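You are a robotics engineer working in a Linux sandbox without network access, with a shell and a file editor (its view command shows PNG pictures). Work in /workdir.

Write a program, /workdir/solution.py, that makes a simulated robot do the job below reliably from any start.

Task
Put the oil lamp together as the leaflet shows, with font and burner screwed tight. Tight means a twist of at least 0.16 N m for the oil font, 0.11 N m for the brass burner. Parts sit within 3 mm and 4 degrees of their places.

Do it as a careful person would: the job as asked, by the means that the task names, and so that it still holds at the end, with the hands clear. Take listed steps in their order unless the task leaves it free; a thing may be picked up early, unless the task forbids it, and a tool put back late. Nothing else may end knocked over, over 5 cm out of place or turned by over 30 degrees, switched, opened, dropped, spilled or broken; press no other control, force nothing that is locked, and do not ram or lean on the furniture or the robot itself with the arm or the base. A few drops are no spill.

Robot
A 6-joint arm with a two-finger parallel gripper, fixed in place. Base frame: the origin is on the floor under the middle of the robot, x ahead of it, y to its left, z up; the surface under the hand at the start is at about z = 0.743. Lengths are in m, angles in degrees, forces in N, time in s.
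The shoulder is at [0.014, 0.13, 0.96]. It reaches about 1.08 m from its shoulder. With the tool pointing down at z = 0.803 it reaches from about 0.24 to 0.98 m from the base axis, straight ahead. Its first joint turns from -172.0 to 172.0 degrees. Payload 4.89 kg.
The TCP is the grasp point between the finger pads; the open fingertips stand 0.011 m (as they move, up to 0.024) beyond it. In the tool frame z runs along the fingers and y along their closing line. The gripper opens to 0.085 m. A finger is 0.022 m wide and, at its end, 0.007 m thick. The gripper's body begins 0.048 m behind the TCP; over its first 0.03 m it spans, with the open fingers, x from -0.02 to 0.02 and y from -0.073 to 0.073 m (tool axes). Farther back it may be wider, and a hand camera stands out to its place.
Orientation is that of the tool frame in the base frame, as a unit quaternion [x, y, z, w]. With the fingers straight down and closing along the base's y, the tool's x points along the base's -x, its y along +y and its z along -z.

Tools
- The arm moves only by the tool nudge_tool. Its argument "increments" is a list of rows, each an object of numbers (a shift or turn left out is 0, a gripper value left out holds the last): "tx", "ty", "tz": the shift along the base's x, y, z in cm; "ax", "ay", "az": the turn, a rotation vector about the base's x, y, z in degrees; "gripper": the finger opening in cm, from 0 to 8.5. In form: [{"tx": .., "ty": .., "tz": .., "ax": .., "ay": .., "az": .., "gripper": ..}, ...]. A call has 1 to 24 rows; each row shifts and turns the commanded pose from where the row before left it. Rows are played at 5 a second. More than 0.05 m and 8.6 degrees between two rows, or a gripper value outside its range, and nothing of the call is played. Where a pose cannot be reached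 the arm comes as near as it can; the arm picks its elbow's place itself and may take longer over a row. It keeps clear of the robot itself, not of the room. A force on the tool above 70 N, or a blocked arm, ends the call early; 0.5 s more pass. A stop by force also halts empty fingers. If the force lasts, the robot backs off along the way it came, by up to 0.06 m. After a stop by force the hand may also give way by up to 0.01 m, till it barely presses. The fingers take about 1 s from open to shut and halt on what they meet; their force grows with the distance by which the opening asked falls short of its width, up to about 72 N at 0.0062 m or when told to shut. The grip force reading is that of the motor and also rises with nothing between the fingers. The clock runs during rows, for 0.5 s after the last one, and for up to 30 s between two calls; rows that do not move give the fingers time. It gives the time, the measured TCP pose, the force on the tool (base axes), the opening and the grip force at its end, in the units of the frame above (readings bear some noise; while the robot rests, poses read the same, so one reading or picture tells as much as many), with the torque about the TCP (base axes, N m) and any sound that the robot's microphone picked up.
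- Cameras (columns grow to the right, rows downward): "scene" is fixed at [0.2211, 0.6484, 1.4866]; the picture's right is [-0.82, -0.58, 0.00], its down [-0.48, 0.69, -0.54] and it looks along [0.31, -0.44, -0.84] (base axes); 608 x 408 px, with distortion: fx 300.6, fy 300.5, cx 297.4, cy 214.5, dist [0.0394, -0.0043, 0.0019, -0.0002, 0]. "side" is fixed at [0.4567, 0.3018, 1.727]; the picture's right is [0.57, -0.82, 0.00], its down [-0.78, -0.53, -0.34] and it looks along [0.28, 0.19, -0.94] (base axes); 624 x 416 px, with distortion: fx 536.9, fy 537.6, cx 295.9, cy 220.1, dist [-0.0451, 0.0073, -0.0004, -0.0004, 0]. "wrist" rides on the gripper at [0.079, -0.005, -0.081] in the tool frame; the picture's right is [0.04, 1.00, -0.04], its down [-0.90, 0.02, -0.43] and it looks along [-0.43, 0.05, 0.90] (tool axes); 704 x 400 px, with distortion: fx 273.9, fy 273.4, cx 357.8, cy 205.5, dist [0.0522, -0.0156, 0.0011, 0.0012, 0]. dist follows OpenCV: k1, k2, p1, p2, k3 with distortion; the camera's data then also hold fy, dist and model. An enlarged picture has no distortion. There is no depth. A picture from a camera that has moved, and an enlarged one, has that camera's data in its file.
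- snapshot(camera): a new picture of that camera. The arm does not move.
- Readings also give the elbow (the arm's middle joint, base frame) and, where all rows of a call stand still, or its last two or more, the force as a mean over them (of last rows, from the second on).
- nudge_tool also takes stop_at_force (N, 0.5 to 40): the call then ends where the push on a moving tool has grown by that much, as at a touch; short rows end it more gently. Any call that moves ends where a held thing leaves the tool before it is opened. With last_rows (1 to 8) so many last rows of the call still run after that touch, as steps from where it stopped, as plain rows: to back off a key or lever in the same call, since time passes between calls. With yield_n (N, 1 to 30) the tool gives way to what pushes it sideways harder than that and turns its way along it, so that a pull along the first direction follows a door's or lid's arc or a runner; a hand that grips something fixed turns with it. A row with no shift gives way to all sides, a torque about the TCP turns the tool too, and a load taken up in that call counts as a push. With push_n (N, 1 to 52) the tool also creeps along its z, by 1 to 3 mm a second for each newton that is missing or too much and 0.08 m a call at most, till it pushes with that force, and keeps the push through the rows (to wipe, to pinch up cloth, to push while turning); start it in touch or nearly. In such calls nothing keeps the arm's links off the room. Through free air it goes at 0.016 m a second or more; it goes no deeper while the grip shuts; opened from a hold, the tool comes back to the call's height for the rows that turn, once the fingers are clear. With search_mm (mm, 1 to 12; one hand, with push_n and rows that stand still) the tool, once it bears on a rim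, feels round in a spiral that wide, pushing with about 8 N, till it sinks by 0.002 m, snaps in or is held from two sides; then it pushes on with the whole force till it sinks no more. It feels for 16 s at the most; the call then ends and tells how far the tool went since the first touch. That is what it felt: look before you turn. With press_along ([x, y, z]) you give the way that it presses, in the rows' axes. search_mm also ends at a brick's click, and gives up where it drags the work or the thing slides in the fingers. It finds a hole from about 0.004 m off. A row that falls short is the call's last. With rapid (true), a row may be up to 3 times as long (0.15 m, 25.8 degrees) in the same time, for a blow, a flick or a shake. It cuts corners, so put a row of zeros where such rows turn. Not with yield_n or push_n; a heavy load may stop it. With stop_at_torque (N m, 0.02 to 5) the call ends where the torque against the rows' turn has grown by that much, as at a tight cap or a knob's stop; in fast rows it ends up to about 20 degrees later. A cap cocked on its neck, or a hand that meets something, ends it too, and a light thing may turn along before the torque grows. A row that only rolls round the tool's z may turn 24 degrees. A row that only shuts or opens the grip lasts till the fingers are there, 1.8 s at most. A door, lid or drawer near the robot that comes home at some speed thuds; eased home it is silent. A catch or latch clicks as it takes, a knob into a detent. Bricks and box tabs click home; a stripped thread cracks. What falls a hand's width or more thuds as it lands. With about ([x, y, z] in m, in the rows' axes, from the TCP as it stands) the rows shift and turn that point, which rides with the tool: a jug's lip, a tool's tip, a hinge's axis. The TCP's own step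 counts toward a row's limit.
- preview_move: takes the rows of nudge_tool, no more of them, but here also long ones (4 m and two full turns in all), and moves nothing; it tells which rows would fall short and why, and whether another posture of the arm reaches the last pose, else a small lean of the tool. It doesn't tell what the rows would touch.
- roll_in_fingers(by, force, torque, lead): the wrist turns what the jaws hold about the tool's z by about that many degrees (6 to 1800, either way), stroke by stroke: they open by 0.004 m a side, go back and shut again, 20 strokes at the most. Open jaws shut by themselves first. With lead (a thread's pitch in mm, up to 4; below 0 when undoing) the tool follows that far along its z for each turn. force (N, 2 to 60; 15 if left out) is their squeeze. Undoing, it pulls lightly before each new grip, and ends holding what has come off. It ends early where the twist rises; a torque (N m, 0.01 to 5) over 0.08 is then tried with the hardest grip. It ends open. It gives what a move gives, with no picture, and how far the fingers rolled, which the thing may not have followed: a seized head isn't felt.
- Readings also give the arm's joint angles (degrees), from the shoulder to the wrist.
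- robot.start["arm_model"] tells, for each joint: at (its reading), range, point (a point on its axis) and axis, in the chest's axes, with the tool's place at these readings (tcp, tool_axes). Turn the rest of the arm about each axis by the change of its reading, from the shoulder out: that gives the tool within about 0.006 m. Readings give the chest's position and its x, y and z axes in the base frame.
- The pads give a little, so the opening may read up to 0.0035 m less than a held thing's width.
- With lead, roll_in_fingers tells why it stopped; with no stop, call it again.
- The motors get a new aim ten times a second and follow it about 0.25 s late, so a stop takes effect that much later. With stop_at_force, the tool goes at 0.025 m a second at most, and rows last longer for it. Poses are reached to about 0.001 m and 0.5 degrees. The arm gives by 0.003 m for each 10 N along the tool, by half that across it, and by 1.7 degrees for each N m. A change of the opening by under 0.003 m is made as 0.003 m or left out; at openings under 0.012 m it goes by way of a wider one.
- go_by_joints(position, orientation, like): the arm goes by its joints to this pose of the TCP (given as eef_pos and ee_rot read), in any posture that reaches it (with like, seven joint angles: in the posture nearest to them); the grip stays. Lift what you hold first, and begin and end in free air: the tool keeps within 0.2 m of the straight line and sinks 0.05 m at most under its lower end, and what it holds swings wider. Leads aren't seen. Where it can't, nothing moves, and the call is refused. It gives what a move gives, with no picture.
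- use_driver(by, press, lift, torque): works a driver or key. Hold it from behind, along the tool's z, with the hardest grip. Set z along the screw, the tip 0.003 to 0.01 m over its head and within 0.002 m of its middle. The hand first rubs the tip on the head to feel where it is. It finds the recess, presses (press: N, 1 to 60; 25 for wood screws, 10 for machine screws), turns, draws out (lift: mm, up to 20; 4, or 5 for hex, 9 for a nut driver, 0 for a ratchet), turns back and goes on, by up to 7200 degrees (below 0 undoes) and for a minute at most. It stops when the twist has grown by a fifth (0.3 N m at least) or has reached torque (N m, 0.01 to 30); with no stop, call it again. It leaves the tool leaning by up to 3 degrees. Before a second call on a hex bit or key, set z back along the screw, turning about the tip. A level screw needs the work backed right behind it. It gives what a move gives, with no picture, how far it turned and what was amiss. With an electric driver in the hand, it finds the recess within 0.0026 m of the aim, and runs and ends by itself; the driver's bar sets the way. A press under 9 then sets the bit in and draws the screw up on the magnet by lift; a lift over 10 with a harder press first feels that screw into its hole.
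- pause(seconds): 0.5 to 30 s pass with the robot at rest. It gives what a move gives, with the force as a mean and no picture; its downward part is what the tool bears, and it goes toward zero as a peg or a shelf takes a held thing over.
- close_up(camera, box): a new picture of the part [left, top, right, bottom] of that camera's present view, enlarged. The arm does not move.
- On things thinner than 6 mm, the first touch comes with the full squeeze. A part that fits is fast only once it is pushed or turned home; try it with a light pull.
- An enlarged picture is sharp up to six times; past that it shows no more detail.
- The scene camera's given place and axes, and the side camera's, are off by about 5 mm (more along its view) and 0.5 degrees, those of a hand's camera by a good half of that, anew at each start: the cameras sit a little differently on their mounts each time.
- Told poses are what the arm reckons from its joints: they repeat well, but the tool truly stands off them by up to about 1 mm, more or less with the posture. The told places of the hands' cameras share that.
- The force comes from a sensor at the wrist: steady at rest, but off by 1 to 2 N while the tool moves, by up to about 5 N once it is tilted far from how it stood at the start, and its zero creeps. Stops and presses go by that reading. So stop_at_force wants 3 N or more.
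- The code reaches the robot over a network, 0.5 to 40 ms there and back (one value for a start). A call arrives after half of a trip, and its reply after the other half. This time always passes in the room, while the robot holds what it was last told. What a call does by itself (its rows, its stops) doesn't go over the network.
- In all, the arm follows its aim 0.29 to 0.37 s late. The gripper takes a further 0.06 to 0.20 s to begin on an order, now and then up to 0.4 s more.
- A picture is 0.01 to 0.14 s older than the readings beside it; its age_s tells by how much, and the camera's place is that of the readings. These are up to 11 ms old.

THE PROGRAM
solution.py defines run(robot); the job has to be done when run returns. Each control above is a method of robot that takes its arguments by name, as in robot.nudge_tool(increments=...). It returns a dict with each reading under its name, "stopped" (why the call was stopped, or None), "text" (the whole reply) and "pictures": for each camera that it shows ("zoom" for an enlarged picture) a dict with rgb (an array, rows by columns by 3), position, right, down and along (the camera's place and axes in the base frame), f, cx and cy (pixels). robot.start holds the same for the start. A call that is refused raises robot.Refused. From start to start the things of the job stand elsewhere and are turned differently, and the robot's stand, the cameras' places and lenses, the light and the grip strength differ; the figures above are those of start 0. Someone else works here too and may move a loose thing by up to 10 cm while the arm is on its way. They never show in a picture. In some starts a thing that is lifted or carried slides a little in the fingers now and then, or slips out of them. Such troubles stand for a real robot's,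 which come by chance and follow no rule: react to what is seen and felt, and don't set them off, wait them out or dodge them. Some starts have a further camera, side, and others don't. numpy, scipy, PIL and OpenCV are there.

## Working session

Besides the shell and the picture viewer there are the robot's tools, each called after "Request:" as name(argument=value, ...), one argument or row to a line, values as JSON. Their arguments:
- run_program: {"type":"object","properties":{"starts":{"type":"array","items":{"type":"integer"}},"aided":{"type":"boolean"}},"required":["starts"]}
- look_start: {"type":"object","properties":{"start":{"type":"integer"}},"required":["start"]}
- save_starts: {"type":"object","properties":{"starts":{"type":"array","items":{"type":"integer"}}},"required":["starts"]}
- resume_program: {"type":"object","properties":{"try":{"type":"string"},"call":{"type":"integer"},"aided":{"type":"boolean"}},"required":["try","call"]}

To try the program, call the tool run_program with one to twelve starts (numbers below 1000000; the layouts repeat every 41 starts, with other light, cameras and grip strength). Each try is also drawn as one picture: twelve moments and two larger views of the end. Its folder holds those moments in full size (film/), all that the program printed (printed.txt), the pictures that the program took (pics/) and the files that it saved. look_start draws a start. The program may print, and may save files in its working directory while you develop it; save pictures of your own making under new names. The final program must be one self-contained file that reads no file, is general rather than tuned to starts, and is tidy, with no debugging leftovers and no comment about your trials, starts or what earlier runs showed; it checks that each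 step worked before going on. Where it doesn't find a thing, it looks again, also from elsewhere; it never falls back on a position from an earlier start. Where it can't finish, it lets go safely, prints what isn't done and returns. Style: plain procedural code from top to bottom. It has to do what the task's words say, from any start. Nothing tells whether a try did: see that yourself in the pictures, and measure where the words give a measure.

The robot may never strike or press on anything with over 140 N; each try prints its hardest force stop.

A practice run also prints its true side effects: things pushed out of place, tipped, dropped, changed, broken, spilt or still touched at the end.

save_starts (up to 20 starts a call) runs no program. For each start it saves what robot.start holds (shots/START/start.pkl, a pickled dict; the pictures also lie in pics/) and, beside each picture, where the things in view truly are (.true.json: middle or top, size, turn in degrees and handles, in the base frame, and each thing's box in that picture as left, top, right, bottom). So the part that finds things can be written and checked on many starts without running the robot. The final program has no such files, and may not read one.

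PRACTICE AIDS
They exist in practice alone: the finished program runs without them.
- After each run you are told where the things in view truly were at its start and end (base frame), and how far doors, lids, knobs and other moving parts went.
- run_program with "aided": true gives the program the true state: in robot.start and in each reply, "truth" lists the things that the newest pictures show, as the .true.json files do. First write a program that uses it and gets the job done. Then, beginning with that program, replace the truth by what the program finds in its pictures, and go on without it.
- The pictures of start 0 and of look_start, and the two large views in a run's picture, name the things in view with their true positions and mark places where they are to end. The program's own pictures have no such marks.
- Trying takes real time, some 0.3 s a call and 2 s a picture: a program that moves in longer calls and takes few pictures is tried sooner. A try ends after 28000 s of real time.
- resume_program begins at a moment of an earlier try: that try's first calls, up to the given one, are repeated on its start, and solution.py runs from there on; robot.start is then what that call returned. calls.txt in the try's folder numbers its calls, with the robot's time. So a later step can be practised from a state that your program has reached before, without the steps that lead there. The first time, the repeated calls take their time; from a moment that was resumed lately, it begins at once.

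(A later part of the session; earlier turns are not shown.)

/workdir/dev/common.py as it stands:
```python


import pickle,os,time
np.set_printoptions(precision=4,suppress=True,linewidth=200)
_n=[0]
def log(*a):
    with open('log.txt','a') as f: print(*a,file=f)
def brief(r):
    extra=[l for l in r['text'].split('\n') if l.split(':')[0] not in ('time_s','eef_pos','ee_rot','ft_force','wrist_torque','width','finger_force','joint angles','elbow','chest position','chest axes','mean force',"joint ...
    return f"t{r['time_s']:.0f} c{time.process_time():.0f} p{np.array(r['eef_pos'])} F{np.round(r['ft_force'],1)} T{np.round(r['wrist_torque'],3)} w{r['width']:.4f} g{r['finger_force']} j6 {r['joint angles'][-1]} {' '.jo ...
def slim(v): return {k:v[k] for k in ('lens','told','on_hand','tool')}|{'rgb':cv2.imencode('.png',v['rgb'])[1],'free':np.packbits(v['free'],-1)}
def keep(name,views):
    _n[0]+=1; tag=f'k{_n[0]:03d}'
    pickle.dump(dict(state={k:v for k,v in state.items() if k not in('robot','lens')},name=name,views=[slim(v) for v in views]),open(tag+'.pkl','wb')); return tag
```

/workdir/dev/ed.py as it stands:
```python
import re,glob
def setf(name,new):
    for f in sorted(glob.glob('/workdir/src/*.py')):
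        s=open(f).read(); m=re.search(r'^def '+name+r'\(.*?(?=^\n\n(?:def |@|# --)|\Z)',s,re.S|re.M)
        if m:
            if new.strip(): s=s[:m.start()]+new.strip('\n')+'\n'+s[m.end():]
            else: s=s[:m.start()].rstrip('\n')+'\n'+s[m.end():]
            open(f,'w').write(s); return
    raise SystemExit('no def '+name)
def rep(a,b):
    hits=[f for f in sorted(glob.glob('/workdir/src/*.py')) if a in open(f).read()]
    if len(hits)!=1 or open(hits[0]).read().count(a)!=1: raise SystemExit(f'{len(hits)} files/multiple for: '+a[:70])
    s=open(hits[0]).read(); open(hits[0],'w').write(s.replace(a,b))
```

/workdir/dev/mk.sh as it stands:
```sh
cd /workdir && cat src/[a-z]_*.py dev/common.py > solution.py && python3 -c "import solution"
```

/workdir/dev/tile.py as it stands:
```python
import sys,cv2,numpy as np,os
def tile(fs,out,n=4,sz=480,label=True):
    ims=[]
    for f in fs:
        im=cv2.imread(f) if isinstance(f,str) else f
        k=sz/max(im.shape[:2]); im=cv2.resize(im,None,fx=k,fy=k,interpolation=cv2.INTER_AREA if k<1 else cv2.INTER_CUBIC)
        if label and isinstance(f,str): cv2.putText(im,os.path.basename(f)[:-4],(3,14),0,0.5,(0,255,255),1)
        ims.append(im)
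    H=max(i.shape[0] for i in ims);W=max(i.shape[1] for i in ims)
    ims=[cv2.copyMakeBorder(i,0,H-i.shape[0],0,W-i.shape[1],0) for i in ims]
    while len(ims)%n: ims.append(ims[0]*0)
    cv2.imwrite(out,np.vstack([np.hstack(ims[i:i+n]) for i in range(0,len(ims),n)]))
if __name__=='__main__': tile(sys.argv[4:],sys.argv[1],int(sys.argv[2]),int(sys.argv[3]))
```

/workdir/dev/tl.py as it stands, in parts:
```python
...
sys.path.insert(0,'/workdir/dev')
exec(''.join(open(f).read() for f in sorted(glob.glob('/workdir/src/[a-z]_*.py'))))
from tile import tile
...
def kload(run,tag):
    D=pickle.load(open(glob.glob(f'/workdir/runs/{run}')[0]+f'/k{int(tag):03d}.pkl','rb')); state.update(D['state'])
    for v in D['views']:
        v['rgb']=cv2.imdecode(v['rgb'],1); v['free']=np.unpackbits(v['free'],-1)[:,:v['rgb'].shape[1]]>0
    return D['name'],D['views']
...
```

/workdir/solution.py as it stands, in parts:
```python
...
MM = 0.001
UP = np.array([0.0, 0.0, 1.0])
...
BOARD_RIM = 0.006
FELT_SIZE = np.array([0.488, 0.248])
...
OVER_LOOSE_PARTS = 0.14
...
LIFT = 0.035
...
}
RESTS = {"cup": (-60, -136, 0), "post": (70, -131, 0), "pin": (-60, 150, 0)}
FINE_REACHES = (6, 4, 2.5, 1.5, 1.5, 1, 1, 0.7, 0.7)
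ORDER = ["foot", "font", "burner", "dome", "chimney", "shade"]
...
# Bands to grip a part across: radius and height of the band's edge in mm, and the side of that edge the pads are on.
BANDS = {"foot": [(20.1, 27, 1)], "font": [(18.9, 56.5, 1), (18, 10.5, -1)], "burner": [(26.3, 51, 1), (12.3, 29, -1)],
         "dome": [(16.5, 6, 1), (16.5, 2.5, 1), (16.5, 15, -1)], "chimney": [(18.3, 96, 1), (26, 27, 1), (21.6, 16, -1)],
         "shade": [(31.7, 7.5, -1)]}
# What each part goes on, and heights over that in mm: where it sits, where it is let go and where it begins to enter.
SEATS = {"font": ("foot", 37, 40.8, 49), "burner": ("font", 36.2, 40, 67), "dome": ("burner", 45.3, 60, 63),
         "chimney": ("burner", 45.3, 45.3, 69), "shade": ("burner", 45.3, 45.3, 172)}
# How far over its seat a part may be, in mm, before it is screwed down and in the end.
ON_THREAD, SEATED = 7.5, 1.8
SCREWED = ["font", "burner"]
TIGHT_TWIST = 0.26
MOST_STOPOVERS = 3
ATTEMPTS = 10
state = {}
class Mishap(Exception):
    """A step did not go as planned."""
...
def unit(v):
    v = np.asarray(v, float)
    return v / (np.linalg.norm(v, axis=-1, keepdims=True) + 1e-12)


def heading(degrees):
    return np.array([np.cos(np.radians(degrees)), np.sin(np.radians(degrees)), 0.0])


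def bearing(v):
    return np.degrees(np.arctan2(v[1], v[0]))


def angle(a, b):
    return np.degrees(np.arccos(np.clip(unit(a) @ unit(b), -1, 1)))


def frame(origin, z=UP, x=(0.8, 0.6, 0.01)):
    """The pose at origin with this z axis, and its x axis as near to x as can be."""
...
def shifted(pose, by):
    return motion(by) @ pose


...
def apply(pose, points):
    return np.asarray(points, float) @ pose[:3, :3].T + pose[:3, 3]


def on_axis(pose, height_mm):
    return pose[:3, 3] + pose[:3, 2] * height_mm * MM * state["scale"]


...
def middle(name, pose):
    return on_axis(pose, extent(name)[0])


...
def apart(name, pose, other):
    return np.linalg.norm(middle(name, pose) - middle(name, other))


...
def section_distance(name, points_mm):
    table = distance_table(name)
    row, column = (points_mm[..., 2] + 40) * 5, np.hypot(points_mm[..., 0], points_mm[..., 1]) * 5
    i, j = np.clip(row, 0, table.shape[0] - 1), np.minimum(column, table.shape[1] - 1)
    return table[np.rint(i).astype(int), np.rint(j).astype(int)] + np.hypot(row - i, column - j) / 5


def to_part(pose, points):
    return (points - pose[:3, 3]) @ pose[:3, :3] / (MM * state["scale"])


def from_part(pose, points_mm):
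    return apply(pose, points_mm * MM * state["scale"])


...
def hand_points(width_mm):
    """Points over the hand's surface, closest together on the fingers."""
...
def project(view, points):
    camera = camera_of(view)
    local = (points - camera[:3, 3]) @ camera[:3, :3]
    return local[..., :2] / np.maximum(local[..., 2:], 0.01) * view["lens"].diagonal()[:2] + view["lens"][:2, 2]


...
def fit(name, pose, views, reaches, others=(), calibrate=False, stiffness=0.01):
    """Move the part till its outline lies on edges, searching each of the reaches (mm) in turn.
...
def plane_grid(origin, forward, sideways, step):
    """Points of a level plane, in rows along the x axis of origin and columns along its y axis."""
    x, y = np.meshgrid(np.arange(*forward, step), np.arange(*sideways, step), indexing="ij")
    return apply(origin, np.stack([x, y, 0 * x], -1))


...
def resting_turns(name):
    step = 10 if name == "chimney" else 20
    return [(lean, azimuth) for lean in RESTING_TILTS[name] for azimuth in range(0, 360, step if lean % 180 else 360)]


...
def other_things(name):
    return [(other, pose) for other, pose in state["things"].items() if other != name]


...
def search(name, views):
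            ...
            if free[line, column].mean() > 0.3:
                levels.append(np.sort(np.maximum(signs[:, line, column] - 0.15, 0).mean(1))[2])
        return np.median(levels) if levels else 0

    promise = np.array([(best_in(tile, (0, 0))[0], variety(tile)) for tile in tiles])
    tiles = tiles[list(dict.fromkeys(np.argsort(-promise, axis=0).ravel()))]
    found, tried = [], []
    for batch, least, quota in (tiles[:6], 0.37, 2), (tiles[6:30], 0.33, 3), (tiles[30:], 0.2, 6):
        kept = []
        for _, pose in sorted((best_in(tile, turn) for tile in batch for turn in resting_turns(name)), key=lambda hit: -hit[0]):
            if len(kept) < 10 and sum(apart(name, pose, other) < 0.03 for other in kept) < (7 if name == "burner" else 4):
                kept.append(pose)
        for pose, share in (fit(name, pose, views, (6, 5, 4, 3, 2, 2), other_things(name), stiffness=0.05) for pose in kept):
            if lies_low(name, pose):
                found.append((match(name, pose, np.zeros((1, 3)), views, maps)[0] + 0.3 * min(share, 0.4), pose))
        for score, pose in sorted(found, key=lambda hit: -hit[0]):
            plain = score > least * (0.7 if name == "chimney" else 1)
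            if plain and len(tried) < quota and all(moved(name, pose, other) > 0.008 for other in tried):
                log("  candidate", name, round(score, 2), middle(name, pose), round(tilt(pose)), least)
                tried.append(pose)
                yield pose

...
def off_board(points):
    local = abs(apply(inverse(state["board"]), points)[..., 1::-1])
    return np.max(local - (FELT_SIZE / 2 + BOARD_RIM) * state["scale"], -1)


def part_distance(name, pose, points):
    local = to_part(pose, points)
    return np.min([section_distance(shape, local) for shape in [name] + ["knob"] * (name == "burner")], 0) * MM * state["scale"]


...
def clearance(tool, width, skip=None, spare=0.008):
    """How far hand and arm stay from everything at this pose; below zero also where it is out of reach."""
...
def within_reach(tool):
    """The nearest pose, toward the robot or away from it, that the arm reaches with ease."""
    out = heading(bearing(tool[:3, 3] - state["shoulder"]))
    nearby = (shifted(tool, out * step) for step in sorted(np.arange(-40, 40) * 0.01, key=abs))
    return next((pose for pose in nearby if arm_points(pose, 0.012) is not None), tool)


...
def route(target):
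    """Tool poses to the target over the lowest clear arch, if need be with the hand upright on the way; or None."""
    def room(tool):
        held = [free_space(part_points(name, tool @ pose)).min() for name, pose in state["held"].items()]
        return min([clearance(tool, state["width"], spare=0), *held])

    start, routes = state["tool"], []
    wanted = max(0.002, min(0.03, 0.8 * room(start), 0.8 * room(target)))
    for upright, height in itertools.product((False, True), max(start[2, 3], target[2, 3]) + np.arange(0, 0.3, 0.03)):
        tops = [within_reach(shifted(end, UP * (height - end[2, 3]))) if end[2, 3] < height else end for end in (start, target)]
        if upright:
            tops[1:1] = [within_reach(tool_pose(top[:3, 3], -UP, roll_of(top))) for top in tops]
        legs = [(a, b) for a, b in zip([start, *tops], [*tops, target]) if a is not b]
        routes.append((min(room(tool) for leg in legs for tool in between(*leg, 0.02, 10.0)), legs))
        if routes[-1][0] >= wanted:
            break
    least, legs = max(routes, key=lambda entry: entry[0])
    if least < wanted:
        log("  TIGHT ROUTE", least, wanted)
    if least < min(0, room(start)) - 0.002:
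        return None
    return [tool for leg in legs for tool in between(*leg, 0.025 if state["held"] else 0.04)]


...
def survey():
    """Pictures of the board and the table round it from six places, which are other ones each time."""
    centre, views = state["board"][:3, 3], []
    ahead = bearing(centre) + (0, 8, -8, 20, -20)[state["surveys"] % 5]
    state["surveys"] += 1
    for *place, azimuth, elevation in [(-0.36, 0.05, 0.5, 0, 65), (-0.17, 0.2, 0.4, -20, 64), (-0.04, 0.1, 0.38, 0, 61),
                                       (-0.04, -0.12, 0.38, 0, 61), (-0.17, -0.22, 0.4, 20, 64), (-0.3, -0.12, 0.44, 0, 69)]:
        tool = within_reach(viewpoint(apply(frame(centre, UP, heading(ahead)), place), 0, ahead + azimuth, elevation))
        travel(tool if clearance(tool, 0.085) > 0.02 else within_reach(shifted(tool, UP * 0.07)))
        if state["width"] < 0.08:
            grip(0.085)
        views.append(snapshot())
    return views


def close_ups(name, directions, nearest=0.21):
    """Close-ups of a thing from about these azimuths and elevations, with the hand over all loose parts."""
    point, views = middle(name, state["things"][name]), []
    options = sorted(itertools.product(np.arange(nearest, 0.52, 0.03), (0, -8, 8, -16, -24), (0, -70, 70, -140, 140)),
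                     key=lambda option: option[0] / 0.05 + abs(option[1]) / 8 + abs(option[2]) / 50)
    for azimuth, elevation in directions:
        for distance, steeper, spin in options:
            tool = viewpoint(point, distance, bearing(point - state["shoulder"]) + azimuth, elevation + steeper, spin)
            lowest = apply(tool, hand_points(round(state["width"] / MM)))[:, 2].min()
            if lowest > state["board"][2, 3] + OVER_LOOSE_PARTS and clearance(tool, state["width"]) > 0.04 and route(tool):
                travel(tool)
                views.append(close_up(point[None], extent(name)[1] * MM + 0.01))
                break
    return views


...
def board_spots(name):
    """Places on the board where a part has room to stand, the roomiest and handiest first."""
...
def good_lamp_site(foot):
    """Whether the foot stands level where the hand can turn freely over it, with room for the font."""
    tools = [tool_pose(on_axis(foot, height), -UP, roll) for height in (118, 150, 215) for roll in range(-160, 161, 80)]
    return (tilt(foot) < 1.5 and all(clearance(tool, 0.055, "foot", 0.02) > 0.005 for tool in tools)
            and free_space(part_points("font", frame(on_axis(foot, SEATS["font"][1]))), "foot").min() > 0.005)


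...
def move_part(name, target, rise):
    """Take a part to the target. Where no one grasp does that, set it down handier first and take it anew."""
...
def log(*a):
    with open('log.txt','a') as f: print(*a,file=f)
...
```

View /workdir/pics/neigh.png

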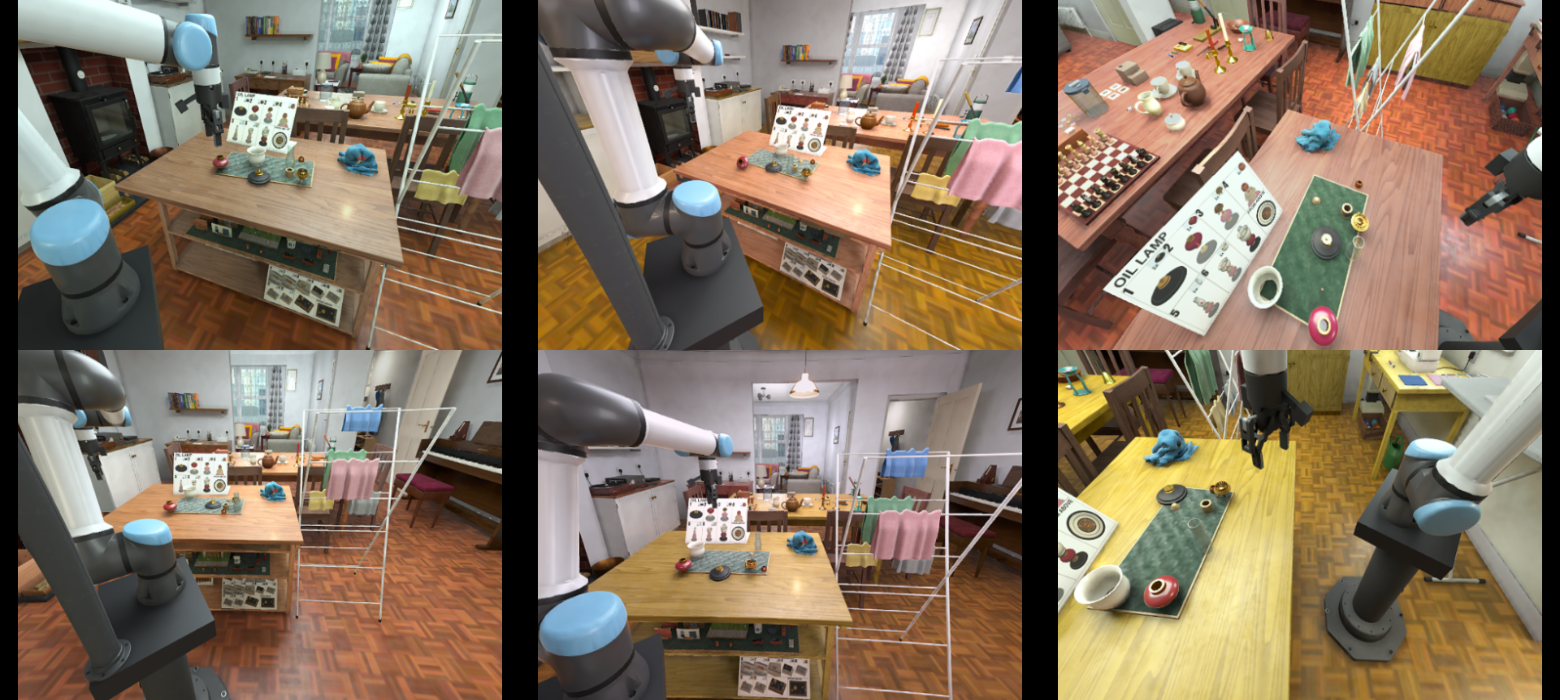

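```bash
cd /workdir && cat > dev/final.py <<'EOF'
import glob,re,ast,collections
s=''.join(open(f).read() for f in sorted(glob.glob('/workdir/src/[a-z]_*.py')))
s=s.replace('    if least < wanted:\n        log("  TIGHT ROUTE", least, wanted)\n','')
s=re.sub(r'^ *log\(.*\n','',s,flags=re.M)
t=ast.parse(s)
open('/workdir/solution.py','w').write(s)
names=collections.Counter(n.id for n in ast.walk(t) if isinstance(n,ast.Name) and isinstance(n.ctx,ast.Load))
for n in t.body:
    for d in ([n.name] if isinstance(n,(ast.FunctionDef,ast.ClassDef)) else [x.id for g in getattr(n,'targets',[]) for x in ast.walk(g) if isinstance(x,ast.Name)]):
        if not names[d] and d!='run': print('unused',d)
    if isinstance(n,ast.FunctionDef):
        st={x.id for x in ast.walk(n) if isinstance(x,ast.Name) and isinstance(x.ctx,ast.Store)}|{a.arg for a in n.args.args}; ld={x.id for x in ast.walk(n) if isinstance(x,ast.Name) and isinstance(x.ctx,ast.Load)}
        if st-ld-{'_'}: print('unused local',n.name,st-ld-{'_'})
for w in 'log','keep','brief','open','pickle':
    if names[w]: print('LEFT',w)
for i,l in enumerate(s.split('\n')):
    if len(l)>120: print(i+1,len(l),l)
print(len(s.split('\n')),'lines')
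EOF
python3 dev/final.py
```

```text
64 121          "dome": [(16.5, 6, 1), (16.5, 2.5, 1), (16.5, 15, -1)], "chimney": [(18.3, 96, 1), (26, 27, 1), (21.6, 16, -1)],
237 122     shown = ((first != second) & ((circles[:, 12] > 0) | glass)) | ((abs(circles[:, 12]) > 42) & (first | second | glass))
364 126         excess = max(np.linalg.norm(rows[:, :3], axis=1).max() / 100 / step, np.linalg.norm(rows[:, 3:], axis=1).max() / turn)
412 126     return view["free"][np.clip(pixels[..., 1], 0, rows - 1).astype(int), np.clip(pixels[..., 0], 0, columns - 1).astype(int)]
469 122             seen &= np.linalg.norm(np.cross(unit(world - eye), on_axis(place, 49) - eye), axis=1) > 0.033 * state["scale"]
523 122             return np.concatenate([np.sum((project(v, from_part(at, p)) - edge) * n, 1) for v, p, edge, n, _, _ in found])
538 122     """The fit close to the guess, unless fits from shifted, leaning or sunken starts lead to one better by the margin."""
665 131         maps = np.array([cv2.GaussianBlur(cv2.dilate(layer / (layer + 0.03), np.ones((2, 2))), (0, 0), 0.8) for layer in strength])
711 127     corners = [[1, 1, 0], [1, -1, 0], [-1, -1, 0], [-1, 1, 0]] * np.append(FELT_SIZE[::-1] / 2 + BOARD_RIM, 0) * state["scale"]
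712 121     taken = cv2.polylines(np.uint8(~view["free"]), [np.int32(project(view, apply(state["board"], corners)))], True, 1, 7)
724 122     shifts = plane_grid(frame((0, 0, 0), UP, state["board"][:3, 0]), (-0.03, 0.031), (-0.03, 0.031), 0.003).reshape(-1, 3)
737 127             column, line = project(view, tile + UP * 0.02 + shifts * 1.6).astype(int).clip(0, np.array(free.shape)[::-1] - 1).T
747 128         for _, pose in sorted((best_in(tile, turn) for tile in batch for turn in resting_turns(name)), key=lambda hit: -hit[0]):
748 122             if len(kept) < 10 and sum(apart(name, pose, other) < 0.03 for other in kept) < (7 if name == "burner" else 4):
750 125         for pose, share in (fit(name, pose, views, (6, 5, 4, 3, 2, 2), other_things(name), stiffness=0.05) for pose in kept):
763 130     ways = [{name: frame(from_part(state["board"], sign * np.array(place))) for name, place in RESTS.items()} for sign in (1, -1)]
776 128     return np.min([section_distance(shape, local) for shape in [name] + ["knob"] * (name == "burner")], 0) * MM * state["scale"]
826 125         if np.linalg.norm(state["tool"][:3, 3] - target[:3, 3]) > 0.0006 or angle(state["tool"][:3, 2], target[:3, 2]) > 0.3:
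843 128         tops = [within_reach(shifted(end, UP * (height - end[2, 3]))) if end[2, 3] < height else end for end in (start, target)]
866 124     """Look from high up toward where the start pictures show green felt, then to both sides, till the whole board shows."""
891 125                                        (-0.04, -0.12, 0.38, 0, 61), (-0.17, -0.22, 0.4, 20, 64), (-0.3, -0.12, 0.44, 0, 69)]:
909 123             if lowest > state["board"][2, 3] + OVER_LOOSE_PARTS and clearance(tool, state["width"]) > 0.04 and route(tool):
918 121     views = close_ups("foot", [(-100, 64), (0, 64), (100, 64)]) + close_ups("foot", [(70, 65), (0, 45), (-50, 60)], 0.42)
1064 128             if off_board(points).max() < 0 and all(part_distance(*thing, points).min() > 0.005 for thing in other_things(name)):
1218 122         site = next((frame(spot) for spot in spots if good_lamp_site(frame(spot + heading(bearing(spot)) * 0.005))), None)
1317 lines
```

```bash
cd /workdir && cp -r src src_bak020 && cat > /tmp/e.py <<'EOF'
exec(open('/workdir/dev/ed.py').read())
rep('''BANDS = {"foot": [(20.1, 27, 1)], "font": [(18.9, 56.5, 1), (18, 10.5, -1)], "burner": [(26.3, 51, 1), (12.3, 29, -1)],
         "dome": [(16.5, 6, 1), (16.5, 2.5, 1), (16.5, 15, -1)], "chimney": [(18.3, 96, 1), (26, 27, 1), (21.6, 16, -1)],
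         "shade": [(31.7, 7.5, -1)]}
''','''BANDS = {
    "foot": [(20.1, 27, 1)],
    "font": [(18.9, 56.5, 1), (18, 10.5, -1)],
    "burner": [(26.3, 51, 1), (12.3, 29, -1)],
    "dome": [(16.5, 6, 1), (16.5, 2.5, 1), (16.5, 15, -1)],
    "chimney": [(18.3, 96, 1), (26, 27, 1), (21.6, 16, -1)],
    "shade": [(31.7, 7.5, -1)],
}
''')
rep('''RESTS = {"cup"''','''# The wooden rests that are built into the board, in mm from its middle.
RESTS = {"cup"''')
rep('''FINE_REACHES = (6''','''# How far from an outline its edge is sought, in mm, round by round of a fit.
FINE_REACHES = (6''')
rep('''TIGHT_TWIST = 0.26
''','''# The twist in N m at which a part counts as tight: what the task asks, and a margin for the sensor.
TIGHT_TWIST = 0.26
''')
rep('''    shown = ((first != second) & ((circles[:, 12] > 0) | glass)) | ((abs(circles[:, 12]) > 42) & (first | second | glass))
''','''    contour = (first != second) & ((circles[:, 12] > 0) | glass)
    crease = (abs(circles[:, 12]) > 42) & (first | second | glass)
    shown = contour | crease
''')
rep('''        excess = max(np.linalg.norm(rows[:, :3], axis=1).max() / 100 / step, np.linalg.norm(rows[:, 3:], axis=1).max() / turn)
''','''        excess = np.max(np.linalg.norm(rows.reshape(-1, 2, 3), axis=2) / [100 * step, turn])
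''')
rep('''    return view["free"][np.clip(pixels[..., 1], 0, rows - 1).astype(int), np.clip(pixels[..., 0], 0, columns - 1).astype(int)]
''','''    at = np.clip(pixels, 0, [columns - 1, rows - 1]).astype(int)
    return view["free"][at[..., 1], at[..., 0]]
''')
rep('''            seen &= np.linalg.norm(np.cross(unit(world - eye), on_axis(place, 49) - eye), axis=1) > 0.033 * state["scale"]
''','''            past_gallery = np.linalg.norm(np.cross(unit(world - eye), on_axis(place, 49) - eye), axis=1)
            seen &= past_gallery > 0.033 * state["scale"]
''')
rep('''            return np.concatenate([np.sum((project(v, from_part(at, p)) - edge) * n, 1) for v, p, edge, n, _, _ in found])
''','''            return np.concatenate([np.sum((project(view, from_part(at, points)) - edges) * normals, 1)
                                   for view, points, edges, normals, _, _ in found])
''')
rep("The fit close to the guess, unless fits from shifted, leaning or sunken starts lead to one better by the margin.","The fit close to the guess, unless a shifted, leaning or sunken guess leads to one better by the margin.")
rep('''        maps = np.array([cv2.GaussianBlur(cv2.dilate(layer / (layer + 0.03), np.ones((2, 2))), (0, 0), 0.8) for layer in strength])
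''','''        maps = np.array([cv2.GaussianBlur(cv2.dilate(layer, np.ones((2, 2))), (0, 0), 0.8)
                         for layer in strength / (strength + 0.03)])
''')
rep('''    corners = [[1, 1, 0], [1, -1, 0], [-1, -1, 0], [-1, 1, 0]] * np.append(FELT_SIZE[::-1] / 2 + BOARD_RIM, 0) * state["scale"]
    taken = cv2.polylines(np.uint8(~view["free"]), [np.int32(project(view, apply(state["board"], corners)))], True, 1, 7)
''','''    y, x = (FELT_SIZE / 2 + BOARD_RIM) * state["scale"]
    corners = project(view, apply(state["board"], [(x, y, 0), (x, -y, 0), (-x, -y, 0), (-x, y, 0)]))
    taken = cv2.polylines(np.uint8(~view["free"]), [np.int32(corners)], True, 1, 7)
''')
rep('''    shifts = plane_grid(frame((0, 0, 0), UP, state["board"][:3, 0]), (-0.03, 0.031), (-0.03, 0.031), 0.003).reshape(-1, 3)
''','''    board_axes = frame((0, 0, 0), UP, state["board"][:3, 0])
    shifts = plane_grid(board_axes, (-0.03, 0.031), (-0.03, 0.031), 0.003).reshape(-1, 3)
''')
rep('''            column, line = project(view, tile + UP * 0.02 + shifts * 1.6).astype(int).clip(0, np.array(free.shape)[::-1] - 1).T
''','''            pixels = project(view, tile + UP * 0.02 + shifts * 1.6)
            column, line = pixels.astype(int).clip(0, np.array(free.shape)[::-1] - 1).T
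''')
rep('''        kept = []
        for _, pose in sorted((best_in(tile, turn) for tile in batch for turn in resting_turns(name)), key=lambda hit: -hit[0]):
            if len(kept) < 10 and sum(apart(name, pose, other) < 0.03 for other in kept) < (7 if name == "burner" else 4):
                kept.append(pose)
        for pose, share in (fit(name, pose, views, (6, 5, 4, 3, 2, 2), other_things(name), stiffness=0.05) for pose in kept):
''','''        hits, kept = [best_in(tile, turn) for tile in batch for turn in resting_turns(name)], []
        for _, pose in sorted(hits, key=lambda hit: -hit[0]):
            alike = sum(apart(name, pose, other) < 0.03 for other in kept)
            if len(kept) < 10 and alike < (7 if name == "burner" else 4):
                kept.append(pose)
        for guess in kept:
            pose, share = fit(name, guess, views, (6, 5, 4, 3, 2, 2), other_things(name), stiffness=0.05)
''')
rep('''    ways = [{name: frame(from_part(state["board"], sign * np.array(place))) for name, place in RESTS.items()} for sign in (1, -1)]
''','''    ways = [{name: frame(from_part(state["board"], sign * np.array(place))) for name, place in RESTS.items()}
            for sign in (1, -1)]
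''')
rep('''    local = to_part(pose, points)
    return np.min([section_distance(shape, local) for shape in [name] + ["knob"] * (name == "burner")], 0) * MM * state["scale"]
''','''    local, shapes = to_part(pose, points), [name, "knob"] if name == "burner" else [name]
    return np.min([section_distance(shape, local) for shape in shapes], 0) * MM * state["scale"]
''')
rep('''        if np.linalg.norm(state["tool"][:3, 3] - target[:3, 3]) > 0.0006 or angle(state["tool"][:3, 2], target[:3, 2]) > 0.3:
''','''        tool = state["tool"]
        if np.linalg.norm(tool[:3, 3] - target[:3, 3]) > 0.0006 or angle(tool[:3, 2], target[:3, 2]) > 0.3:
''')
rep('''        tops = [within_reach(shifted(end, UP * (height - end[2, 3]))) if end[2, 3] < height else end for end in (start, target)]
''','''        tops = [within_reach(shifted(end, UP * (height - end[2, 3]))) if end[2, 3] < height else end
                for end in (start, target)]
''')
rep("Look from high up toward where the start pictures show green felt, then to both sides, till the whole board shows.","Look from high up toward where the first pictures show green felt, then to both sides, till the board shows.")
rep('''    for *place, azimuth, elevation in [(-0.36, 0.05, 0.5, 0, 65), (-0.17, 0.2, 0.4, -20, 64), (-0.04, 0.1, 0.38, 0, 61),
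                                       (-0.04, -0.12, 0.38, 0, 61), (-0.17, -0.22, 0.4, 20, 64), (-0.3, -0.12, 0.44, 0, 69)]:
''','''    cameras = [(-0.36, 0.05, 0.5, 0, 65), (-0.17, 0.2, 0.4, -20, 64), (-0.04, 0.1, 0.38, 0, 61),
               (-0.04, -0.12, 0.38, 0, 61), (-0.17, -0.22, 0.4, 20, 64), (-0.3, -0.12, 0.44, 0, 69)]
    for *place, azimuth, elevation in cameras:
''')
rep('''            lowest = apply(tool, hand_points(round(state["width"] / MM)))[:, 2].min()
            if lowest > state["board"][2, 3] + OVER_LOOSE_PARTS and clearance(tool, state["width"]) > 0.04 and route(tool):
''','''            height = apply(tool, hand_points(round(state["width"] / MM)))[:, 2].min() - state["board"][2, 3]
            if height > OVER_LOOSE_PARTS and clearance(tool, state["width"]) > 0.04 and route(tool):
''')
rep('''    views = close_ups("foot", [(-100, 64), (0, 64), (100, 64)]) + close_ups("foot", [(70, 65), (0, 45), (-50, 60)], 0.42)
''','''    views = close_ups("foot", [(-100, 64), (0, 64), (100, 64)])
    views += close_ups("foot", [(70, 65), (0, 45), (-50, 60)], 0.42)
''')
rep('''            if off_board(points).max() < 0 and all(part_distance(*thing, points).min() > 0.005 for thing in other_things(name)):
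''','''            room = min(part_distance(*thing, points).min() for thing in other_things(name))
            if room > 0.005 and off_board(points).max() < 0:
''')
rep('''        site = next((frame(spot) for spot in spots if good_lamp_site(frame(spot + heading(bearing(spot)) * 0.005))), None)
        if site is None:
            raise Mishap("there is no free place to build the lamp")
        move_part("foot", site, LIFT)
''','''        site = next((spot for spot in spots if good_lamp_site(frame(spot + heading(bearing(spot)) * 0.005))), None)
        if site is None:
            raise Mishap("there is no free place to build the lamp")
        move_part("foot", frame(site), LIFT)
''')
EOF
python3 /tmp/e.py && python3 dev/final.py && sed -n 1,34p solution.py && cat > /tmp/c.py <<'EOF'
exec(open('/workdir/dev/tl.py').read())
seen=set()
for d in sorted(glob.glob('/workdir/runs/01[6-9]_start*')+glob.glob('/workdir/runs/020_start*')):
    L=[l for l in open(d+'/log.txt') if l.startswith('plan')]
    if not L: continue
    kload(os.path.basename(d),L[0].split()[-1][1:])
    if len(state['leaflet'])==3: continue
    lay=int(d.split('start')[1])%41
    if lay in seen: continue
    seen.add(lay)
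    sp=board_spots('foot')
    print(lay,'ok' if good_lamp_site(state['things']['foot']) else 'MOVE',len(sp),sum(good_lamp_site(frame(s)) for s in sp[::5])*5,end=' | ')
EOF
timeout 500 python3 /tmp/c.py
```

```text
1342 lines
"""Put the oil lamp together: foot, font, burner, flame dome, chimney, shade.

Every part is a solid of revolution. Its pose is found by laying its outline over the edges in
pictures from the wrist camera. Grasps and paths are checked against the same shapes.
Poses are 4 x 4 matrices in the base frame, in metres; a part's origin is the middle of its underside.
"""
import contextlib
import itertools
from functools import lru_cache

import cv2
import numpy as np
from scipy.spatial.transform import Rotation

MM = 0.001
UP = np.array([0.0, 0.0, 1.0])
TOLD_TABLE_HEIGHT = 0.743
BOARD_THICKNESS = 0.008
BOARD_RIM = 0.006
FELT_SIZE = np.array([0.488, 0.248])
LEAFLET_WIDTH = 0.44
LEAFLET_HEIGHT = 0.28
OVER_LOOSE_PARTS = 0.14
HALF_PAD = 0.011
STAND_OFF = 0.045
LIFT = 0.035
HOVER = 0.005
SHUT = 0.0003
RELEASE = 0.009
SHORTFALL = 0.002
ARM_RADIUS = 0.05
ROLL_LIMIT = 168

# Half sections (radius, height) in mm at full size: out along the underside, up the outside, down the inside.
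10 ok 177 180 | 11 MOVE 192 195 | 12 ok 166 170 | 15 ok 179 180 | 17 ok 197 200 | 18 ok 156 150 | 19 ok 144 145 | 20 ok 173 175 | 28 ok 113 115 | 14 ok 138 140 | 16 ok 102 90 | 22 ok 175 110 | 24 ok 56 60 | 27 ok 14 10 | 37 ok 19 20 | 9 ok 131 135 | 23 ok 186 190 | 25 ok 149 150 | 29 ok 110 110 | 30 ok 206 210 | 31 ok 154 155 | 32 ok 182 185 | 33 ok 140 140 | 34 ok 116 120 | 35 ok 214 215 | 3 ok 171 175 | 21 ok 123 125 | 26 ok 142 145 | 36 ok 204 205 | 38 ok 190 175 | 39 ok 131 130 | 40 ok 183 185 | 
```

```bash
cd /workdir && cat > /tmp/e.py <<'EOF'
exec(open('/workdir/dev/ed.py').read())
rep('''OVER_LOOSE_PARTS = 0.14
HALF_PAD = 0.011
STAND_OFF = 0.045
LIFT = 0.035
HOVER = 0.005
SHUT = 0.0003
RELEASE = 0.009
SHORTFALL = 0.002
ARM_RADIUS = 0.05
ROLL_LIMIT = 168
''','''HALF_PAD = 0.011
ARM_RADIUS = 0.05
ROLL_LIMIT = 168
OVER_LOOSE_PARTS = 0.14  # height over the board that clears every loose part
STAND_OFF = 0.045  # length of the straight way into a grasp and out of it
LIFT = 0.035  # how far a part is raised before it is carried
HOVER = 0.005  # how far over the board a part may be let go
RELEASE = 0.009  # how far the fingers open to let go
SHUT = 0.0003  # opening below which the fingers hold nothing
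SHORTFALL = 0.002  # how far over its place a part may touch down
''')
EOF
python3 /tmp/e.py && python3 dev/final.py && grep -niE 'start [0-9]|trial|debug|earlier|pickle|truth' solution.py; python3 -c "import sys;sys.path.insert(0,'/workdir');import solution"; md5sum solution.py
```

```text
1342 lines
59f34b5cf4a2b57f6329811b8b1d2832  solution.py
```

Request:
run_program(
  starts=[1025,2057,3083,4113,5143,6170,7200,8226,9236],
  aided=false,
)

```text
start 1025: the program ran to its end; ended at 616 s after 271 calls; force stops 0; side effects: none; picture: runs/021_start1025/film.png
truly, at the start (base frame, m): lamp foot middle [0.717, 0.426, 0.774], turned -126.0 degrees; copper flame dome middle [0.787, 0.249, 0.762], turned -112.0 degrees; glass chimney middle [0.881, 0.415, 0.813], turned -163.0 degrees; tulip shade middle [0.655, 0.66, 0.789], turned -119.0 degrees; oil font middle [0.563, 0.425, 0.784], turned 38.0 degrees; brass burner middle [0.65, 0.265, 0.766], turned -29.0 degrees; lamp parts board middle [0.726, 0.428, 0.763], turned -49.0 degrees
truly, at the end (base frame, m): lamp foot middle [0.717, 0.427, 0.774], turned -135.0 degrees; copper flame dome middle [0.717, 0.427, 0.879], turned -35.0 degrees; glass chimney middle [0.717, 0.428, 0.93], turned -153.0 degrees; tulip shade middle [0.716, 0.428, 0.906], turned -132.0 degrees; oil font middle [0.717, 0.427, 0.82], turned 128.0 degrees; brass burner middle [0.72, 0.427, 0.854], turned 80.0 degrees; lamp parts board middle [0.726, 0.428, 0.763], turned -49.0 degrees
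The lamp is put together.

start 2057: the program ran to its end; ended at 787 s after 323 calls; force stops 0; side effects: none; picture: runs/021_start2057/film.png
truly, at the start (base frame, m): lamp foot middle [0.82, 0.429, 0.778], turned -61.0 degrees; copper flame dome middle [0.934, 0.335, 0.766], turned 81.0 degrees; glass chimney middle [0.877, 0.235, 0.815], turned -49.0 degrees; tulip shade middle [0.778, 0.627, 0.792], turned 31.0 degrees; oil font middle [0.642, 0.507, 0.787], turned -180.0 degrees; brass burner middle [0.853, 0.347, 0.776], turned 9.0 degrees
truly, at the end (base frame, m): lamp foot middle [0.8, 0.435, 0.778], turned -67.0 degrees; copper flame dome middle [0.8, 0.436, 0.879], turned 64.0 degrees; glass chimney middle [0.8, 0.436, 0.929], turned -39.0 degrees; tulip shade middle [0.799, 0.435, 0.905], turned 51.0 degrees; oil font middle [0.8, 0.435, 0.822], turned -40.0 degrees; brass burner middle [0.803, 0.435, 0.855], turned 89.0 degrees; lamp parts board middle [0.814, 0.433, 0.767], turned -54.0 degrees; oil lamp leaflet middle [0.979, 0.679, 0.88], turned -53.0 degrees
Stopped, since the burner is not where it was
The lamp is put together.

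start 3083: the program ran to its end; ended at 1124 s after 450 calls; force stops 0; side effects: none; picture: runs/021_start3083/film.png
truly, at the start (base frame, m): lamp foot middle [0.739, 0.49, 0.773], turned -37.0 degrees; copper flame dome middle [0.826, 0.441, 0.761], turned 138.0 degrees; glass chimney middle [0.894, 0.338, 0.81], turned -153.0 degrees; tulip shade middle [0.669, 0.679, 0.786], turned -167.0 degrees; oil font middle [0.623, 0.452, 0.774], turned 140.0 degrees; brass burner middle [0.96, 0.474, 0.767], turned -37.0 degrees
truly, at the end (base frame, m): lamp foot middle [0.74, 0.49, 0.773], turned -40.0 degrees; copper flame dome middle [0.826, 0.441, 0.761], turned 138.0 degrees; glass chimney middle [0.894, 0.338, 0.81], turned -153.0 degrees; tulip shade middle [0.669, 0.679, 0.786], turned -167.0 degrees; oil font middle [0.74, 0.49, 0.816], turned 44.0 degrees; brass burner middle [1.003, 0.494, 0.762], turned 103.0 degrees; lamp parts board middle [0.767, 0.506, 0.762], turned -47.0 degrees; oil lamp leaflet middle [0.851, 0.832, 0.875], turned -44.0 degrees
Stopped, since the move was stopped in row 7: the held thing left the tool
Stopped, since the hand cannot get at the burner
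Stopped, since the hand cannot get at the burner
Stopped, since the hand cannot get at the burner
Stopped, since the hand cannot get at the burner
Stopped, since the hand cannot get at the burner
Stopped, since the hand cannot get at the burner
Stopped, since the hand cannot get at the burner
Stopped, since the hand cannot get at the burner
Stopped, since the hand cannot get at the burner
Not done: burner, dome, chimney, shade

start 4113: the program ran to its end; ended at 618 s after 269 calls; force stops 0; side effects: none; picture: runs/021_start4113/film.png
truly, at the start (base frame, m): lamp foot middle [0.649, 0.489, 0.772], turned -44.0 degrees; copper flame dome middle [0.758, 0.338, 0.761], turned 78.0 degrees; glass chimney middle [0.845, 0.434, 0.809], turned 126.0 degrees; tulip shade middle [0.651, 0.642, 0.786], turned -36.0 degrees; oil font middle [0.51, 0.606, 0.781], turned -24.0 degrees; brass burner middle [0.559, 0.38, 0.764], turned 17.0 degrees
truly, at the end (base frame, m): lamp foot middle [0.65, 0.488, 0.772], turned -59.0 degrees; copper flame dome middle [0.65, 0.489, 0.87], turned 99.0 degrees; glass chimney middle [0.651, 0.488, 0.918], turned 136.0 degrees; tulip shade middle [0.651, 0.488, 0.895], turned -36.0 degrees; oil font middle [0.65, 0.488, 0.815], turned -113.0 degrees; brass burner middle [0.649, 0.486, 0.847], turned -29.0 degrees; lamp parts board middle [0.656, 0.486, 0.762], turned -52.0 degrees
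The lamp is put together.

start 5143: the program ran to its end; ended at 637 s after 279 calls; force stops 0; side effects: none; picture: runs/021_start5143/film.png
truly, at the start (base frame, m): lamp foot middle [0.647, 0.562, 0.761], turned -60.0 degrees; copper flame dome middle [0.787, 0.509, 0.749], turned 84.0 degrees; glass chimney middle [0.656, 0.433, 0.799], turned 50.0 degrees; tulip shade middle [0.537, 0.728, 0.775], turned 170.0 degrees; oil font middle [0.47, 0.591, 0.77], turned -42.0 degrees; brass burner middle [0.796, 0.339, 0.752], turned 117.0 degrees
truly, at the end (base frame, m): lamp foot middle [0.646, 0.561, 0.761], turned -74.0 degrees; copper flame dome middle [0.646, 0.56, 0.863], turned 37.0 degrees; glass chimney middle [0.646, 0.56, 0.912], turned 59.0 degrees; tulip shade middle [0.645, 0.56, 0.889], turned 151.0 degrees; oil font middle [0.646, 0.561, 0.805], turned 150.0 degrees; brass burner middle [0.645, 0.558, 0.838], turned -23.0 degrees; lamp parts board middle [0.639, 0.578, 0.75], turned -41.0 degrees; oil lamp leaflet middle [0.727, 0.868, 0.863], turned -51.0 degrees
The lamp is put together.

start 6170: the program ran to its end; ended at 783 s after 326 calls; force stops 0; side effects: none; picture: runs/021_start6170/film.png
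truly, at the start (base frame, m): lamp foot middle [0.631, 0.508, 0.776], turned -68.0 degrees; copper flame dome middle [0.683, 0.247, 0.764], turned -4.0 degrees; glass chimney middle [0.921, 0.536, 0.768], turned -56.0 degrees; tulip shade middle [0.61, 0.698, 0.79], turned -84.0 degrees; oil font middle [0.504, 0.615, 0.785], turned -175.0 degrees; brass burner middle [0.515, 0.428, 0.768], turned -8.0 degrees
truly, at the end (base frame, m): lamp foot middle [0.632, 0.509, 0.776], turned -69.0 degrees; copper flame dome middle [0.631, 0.508, 0.879], turned 29.0 degrees; glass chimney middle [0.631, 0.508, 0.929], turned -71.0 degrees; tulip shade middle [0.631, 0.509, 0.905], turned -92.0 degrees; oil font middle [0.632, 0.509, 0.821], turned -35.0 degrees; brass burner middle [0.632, 0.511, 0.854], turned 169.0 degrees; lamp parts board middle [0.647, 0.505, 0.765], turned -56.0 degrees
Stopped, since the shade is not where it was
The lamp is put together.

start 7200: the program ran to its end; ended at 1051 s after 417 calls; force stops 0; side effects: none; picture: runs/021_start7200/film.png
truly, at the start (base frame, m): lamp foot middle [0.544, 0.548, 0.763], turned -25.0 degrees; copper flame dome middle [0.735, 0.542, 0.752], turned -30.0 degrees; glass chimney middle [0.419, 0.317, 0.755], turned -40.0 degrees; tulip shade middle [0.557, 0.682, 0.777], turned -139.0 degrees; oil font middle [0.386, 0.491, 0.765], turned 20.0 degrees; brass burner middle [0.562, 0.329, 0.755], turned -100.0 degrees; lamp parts board middle [0.548, 0.542, 0.753], turned -41.0 degrees
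truly, at the end (base frame, m): lamp foot middle [0.547, 0.552, 0.763], turned -35.0 degrees; copper flame dome middle [0.548, 0.553, 0.865], turned -23.0 degrees; glass chimney middle [0.548, 0.553, 0.914], turned 148.0 degrees; tulip shade middle [0.547, 0.551, 0.89], turned -89.0 degrees; oil font middle [0.547, 0.552, 0.807], turned -69.0 degrees; brass burner middle [0.546, 0.555, 0.84], turned -167.0 degrees; lamp parts board middle [0.55, 0.543, 0.753], turned -41.0 degrees
Stopped, since the dome is nowhere to be seen
Stopped, since the dome did not stay on the burner
Stopped, since the hand cannot get at the dome
The lamp is put together.

start 8226: the program ran to its end; ended at 642 s after 267 calls; force stops 0; side effects: none; picture: runs/021_start8226/film.png
truly, at the start (base frame, m): lamp foot middle [0.452, 0.457, 0.762], turned -157.0 degrees; copper flame dome middle [0.586, 0.432, 0.751], turned 28.0 degrees; glass chimney middle [0.818, 0.529, 0.754], turned 127.0 degrees; tulip shade middle [0.505, 0.709, 0.775], turned 156.0 degrees; oil font middle [0.39, 0.655, 0.771], turned -26.0 degrees; brass burner middle [0.515, 0.35, 0.769], turned 114.0 degrees; lamp parts board middle [0.545, 0.503, 0.752], turned -57.0 degrees
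truly, at the end (base frame, m): lamp foot middle [0.452, 0.457, 0.762], turned -159.0 degrees; copper flame dome middle [0.452, 0.456, 0.86], turned 35.0 degrees; glass chimney middle [0.451, 0.458, 0.908], turned -178.0 degrees; tulip shade middle [0.452, 0.456, 0.885], turned 137.0 degrees; oil font middle [0.452, 0.457, 0.804], turned -166.0 degrees; brass burner middle [0.452, 0.454, 0.836], turned 5.0 degrees; lamp parts board middle [0.545, 0.503, 0.752], turned -57.0 degrees
The lamp is put together.

start 9236: the program ran to its end; ended at 841 s after 355 calls; force stops 0; side effects: none; picture: runs/021_start9236/film.png
truly, at the start (base frame, m): lamp foot middle [0.431, 0.438, 0.763], turned -117.0 degrees; copper flame dome middle [0.641, 0.346, 0.752], turned 179.0 degrees; glass chimney middle [0.719, 0.581, 0.793], turned -156.0 degrees; tulip shade middle [0.367, 0.689, 0.777], turned -71.0 degrees; oil font middle [0.278, 0.564, 0.773], turned 117.0 degrees; brass burner middle [0.577, 0.367, 0.771], turned -76.0 degrees; lamp parts board middle [0.513, 0.54, 0.753], turned -34.0 degrees
truly, at the end (base frame, m): lamp foot middle [0.473, 0.497, 0.764], turned -120.0 degrees; copper flame dome middle [0.473, 0.497, 0.863], turned -163.0 degrees; glass chimney middle [0.473, 0.497, 0.911], turned -156.0 degrees; tulip shade middle [0.474, 0.497, 0.888], turned -91.0 degrees; oil font middle [0.473, 0.497, 0.807], turned -61.0 degrees; brass burner middle [0.475, 0.499, 0.839], turned 135.0 degrees; lamp parts board middle [0.513, 0.54, 0.753], turned -34.0 degrees
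Stopped, since the dome is not where it was
The lamp is put together.
```

```bash
cd /workdir && cp solution.py dev/final_021.py && sh dev/mk.sh
```

```text
(no output)
```

Request:
run_program(
  starts=[3083,7200],
  aided=false,
)

```text
start 3083: the program ran to its end; ended at 637 s after 264 calls; force stops 0; side effects: none; picture: runs/022_start3083/film.png
truly, at the start (base frame, m): lamp foot middle [0.739, 0.49, 0.773], turned -37.0 degrees; copper flame dome middle [0.826, 0.441, 0.761], turned 138.0 degrees; glass chimney middle [0.894, 0.338, 0.81], turned -153.0 degrees; tulip shade middle [0.669, 0.679, 0.786], turned -167.0 degrees; oil font middle [0.623, 0.452, 0.774], turned 140.0 degrees; brass burner middle [0.96, 0.474, 0.767], turned -37.0 degrees
truly, at the end (base frame, m): lamp foot middle [0.739, 0.49, 0.773], turned -48.0 degrees; copper flame dome middle [0.739, 0.49, 0.873], turned 146.0 degrees; glass chimney middle [0.74, 0.491, 0.921], turned -142.0 degrees; tulip shade middle [0.739, 0.491, 0.898], turned -172.0 degrees; oil font middle [0.739, 0.49, 0.816], turned 35.0 degrees; brass burner middle [0.737, 0.492, 0.848], turned -129.0 degrees; lamp parts board middle [0.767, 0.506, 0.762], turned -47.0 degrees
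The lamp is put together.

start 7200: the program ran to its end; ended at 803 s after 314 calls; force stops 0; side effects: none; picture: runs/022_start7200/film.png
truly, at the start (base frame, m): lamp foot middle [0.544, 0.548, 0.763], turned -25.0 degrees; copper flame dome middle [0.735, 0.542, 0.752], turned -30.0 degrees; glass chimney middle [0.419, 0.317, 0.755], turned -40.0 degrees; tulip shade middle [0.557, 0.682, 0.777], turned -139.0 degrees; oil font middle [0.386, 0.491, 0.765], turned 20.0 degrees; brass burner middle [0.562, 0.329, 0.755], turned -100.0 degrees; lamp parts board middle [0.548, 0.542, 0.753], turned -41.0 degrees
truly, at the end (base frame, m): lamp foot middle [0.545, 0.551, 0.763], turned -33.0 degrees; copper flame dome middle [0.546, 0.551, 0.865], turned -21.0 degrees; glass chimney middle [0.545, 0.552, 0.914], turned 140.0 degrees; tulip shade middle [0.545, 0.551, 0.89], turned -138.0 degrees; oil font middle [0.545, 0.551, 0.807], turned -66.0 degrees; brass burner middle [0.544, 0.554, 0.84], turned -162.0 degrees; lamp parts board middle [0.549, 0.542, 0.753], turned -41.0 degrees
The lamp is put together.
```

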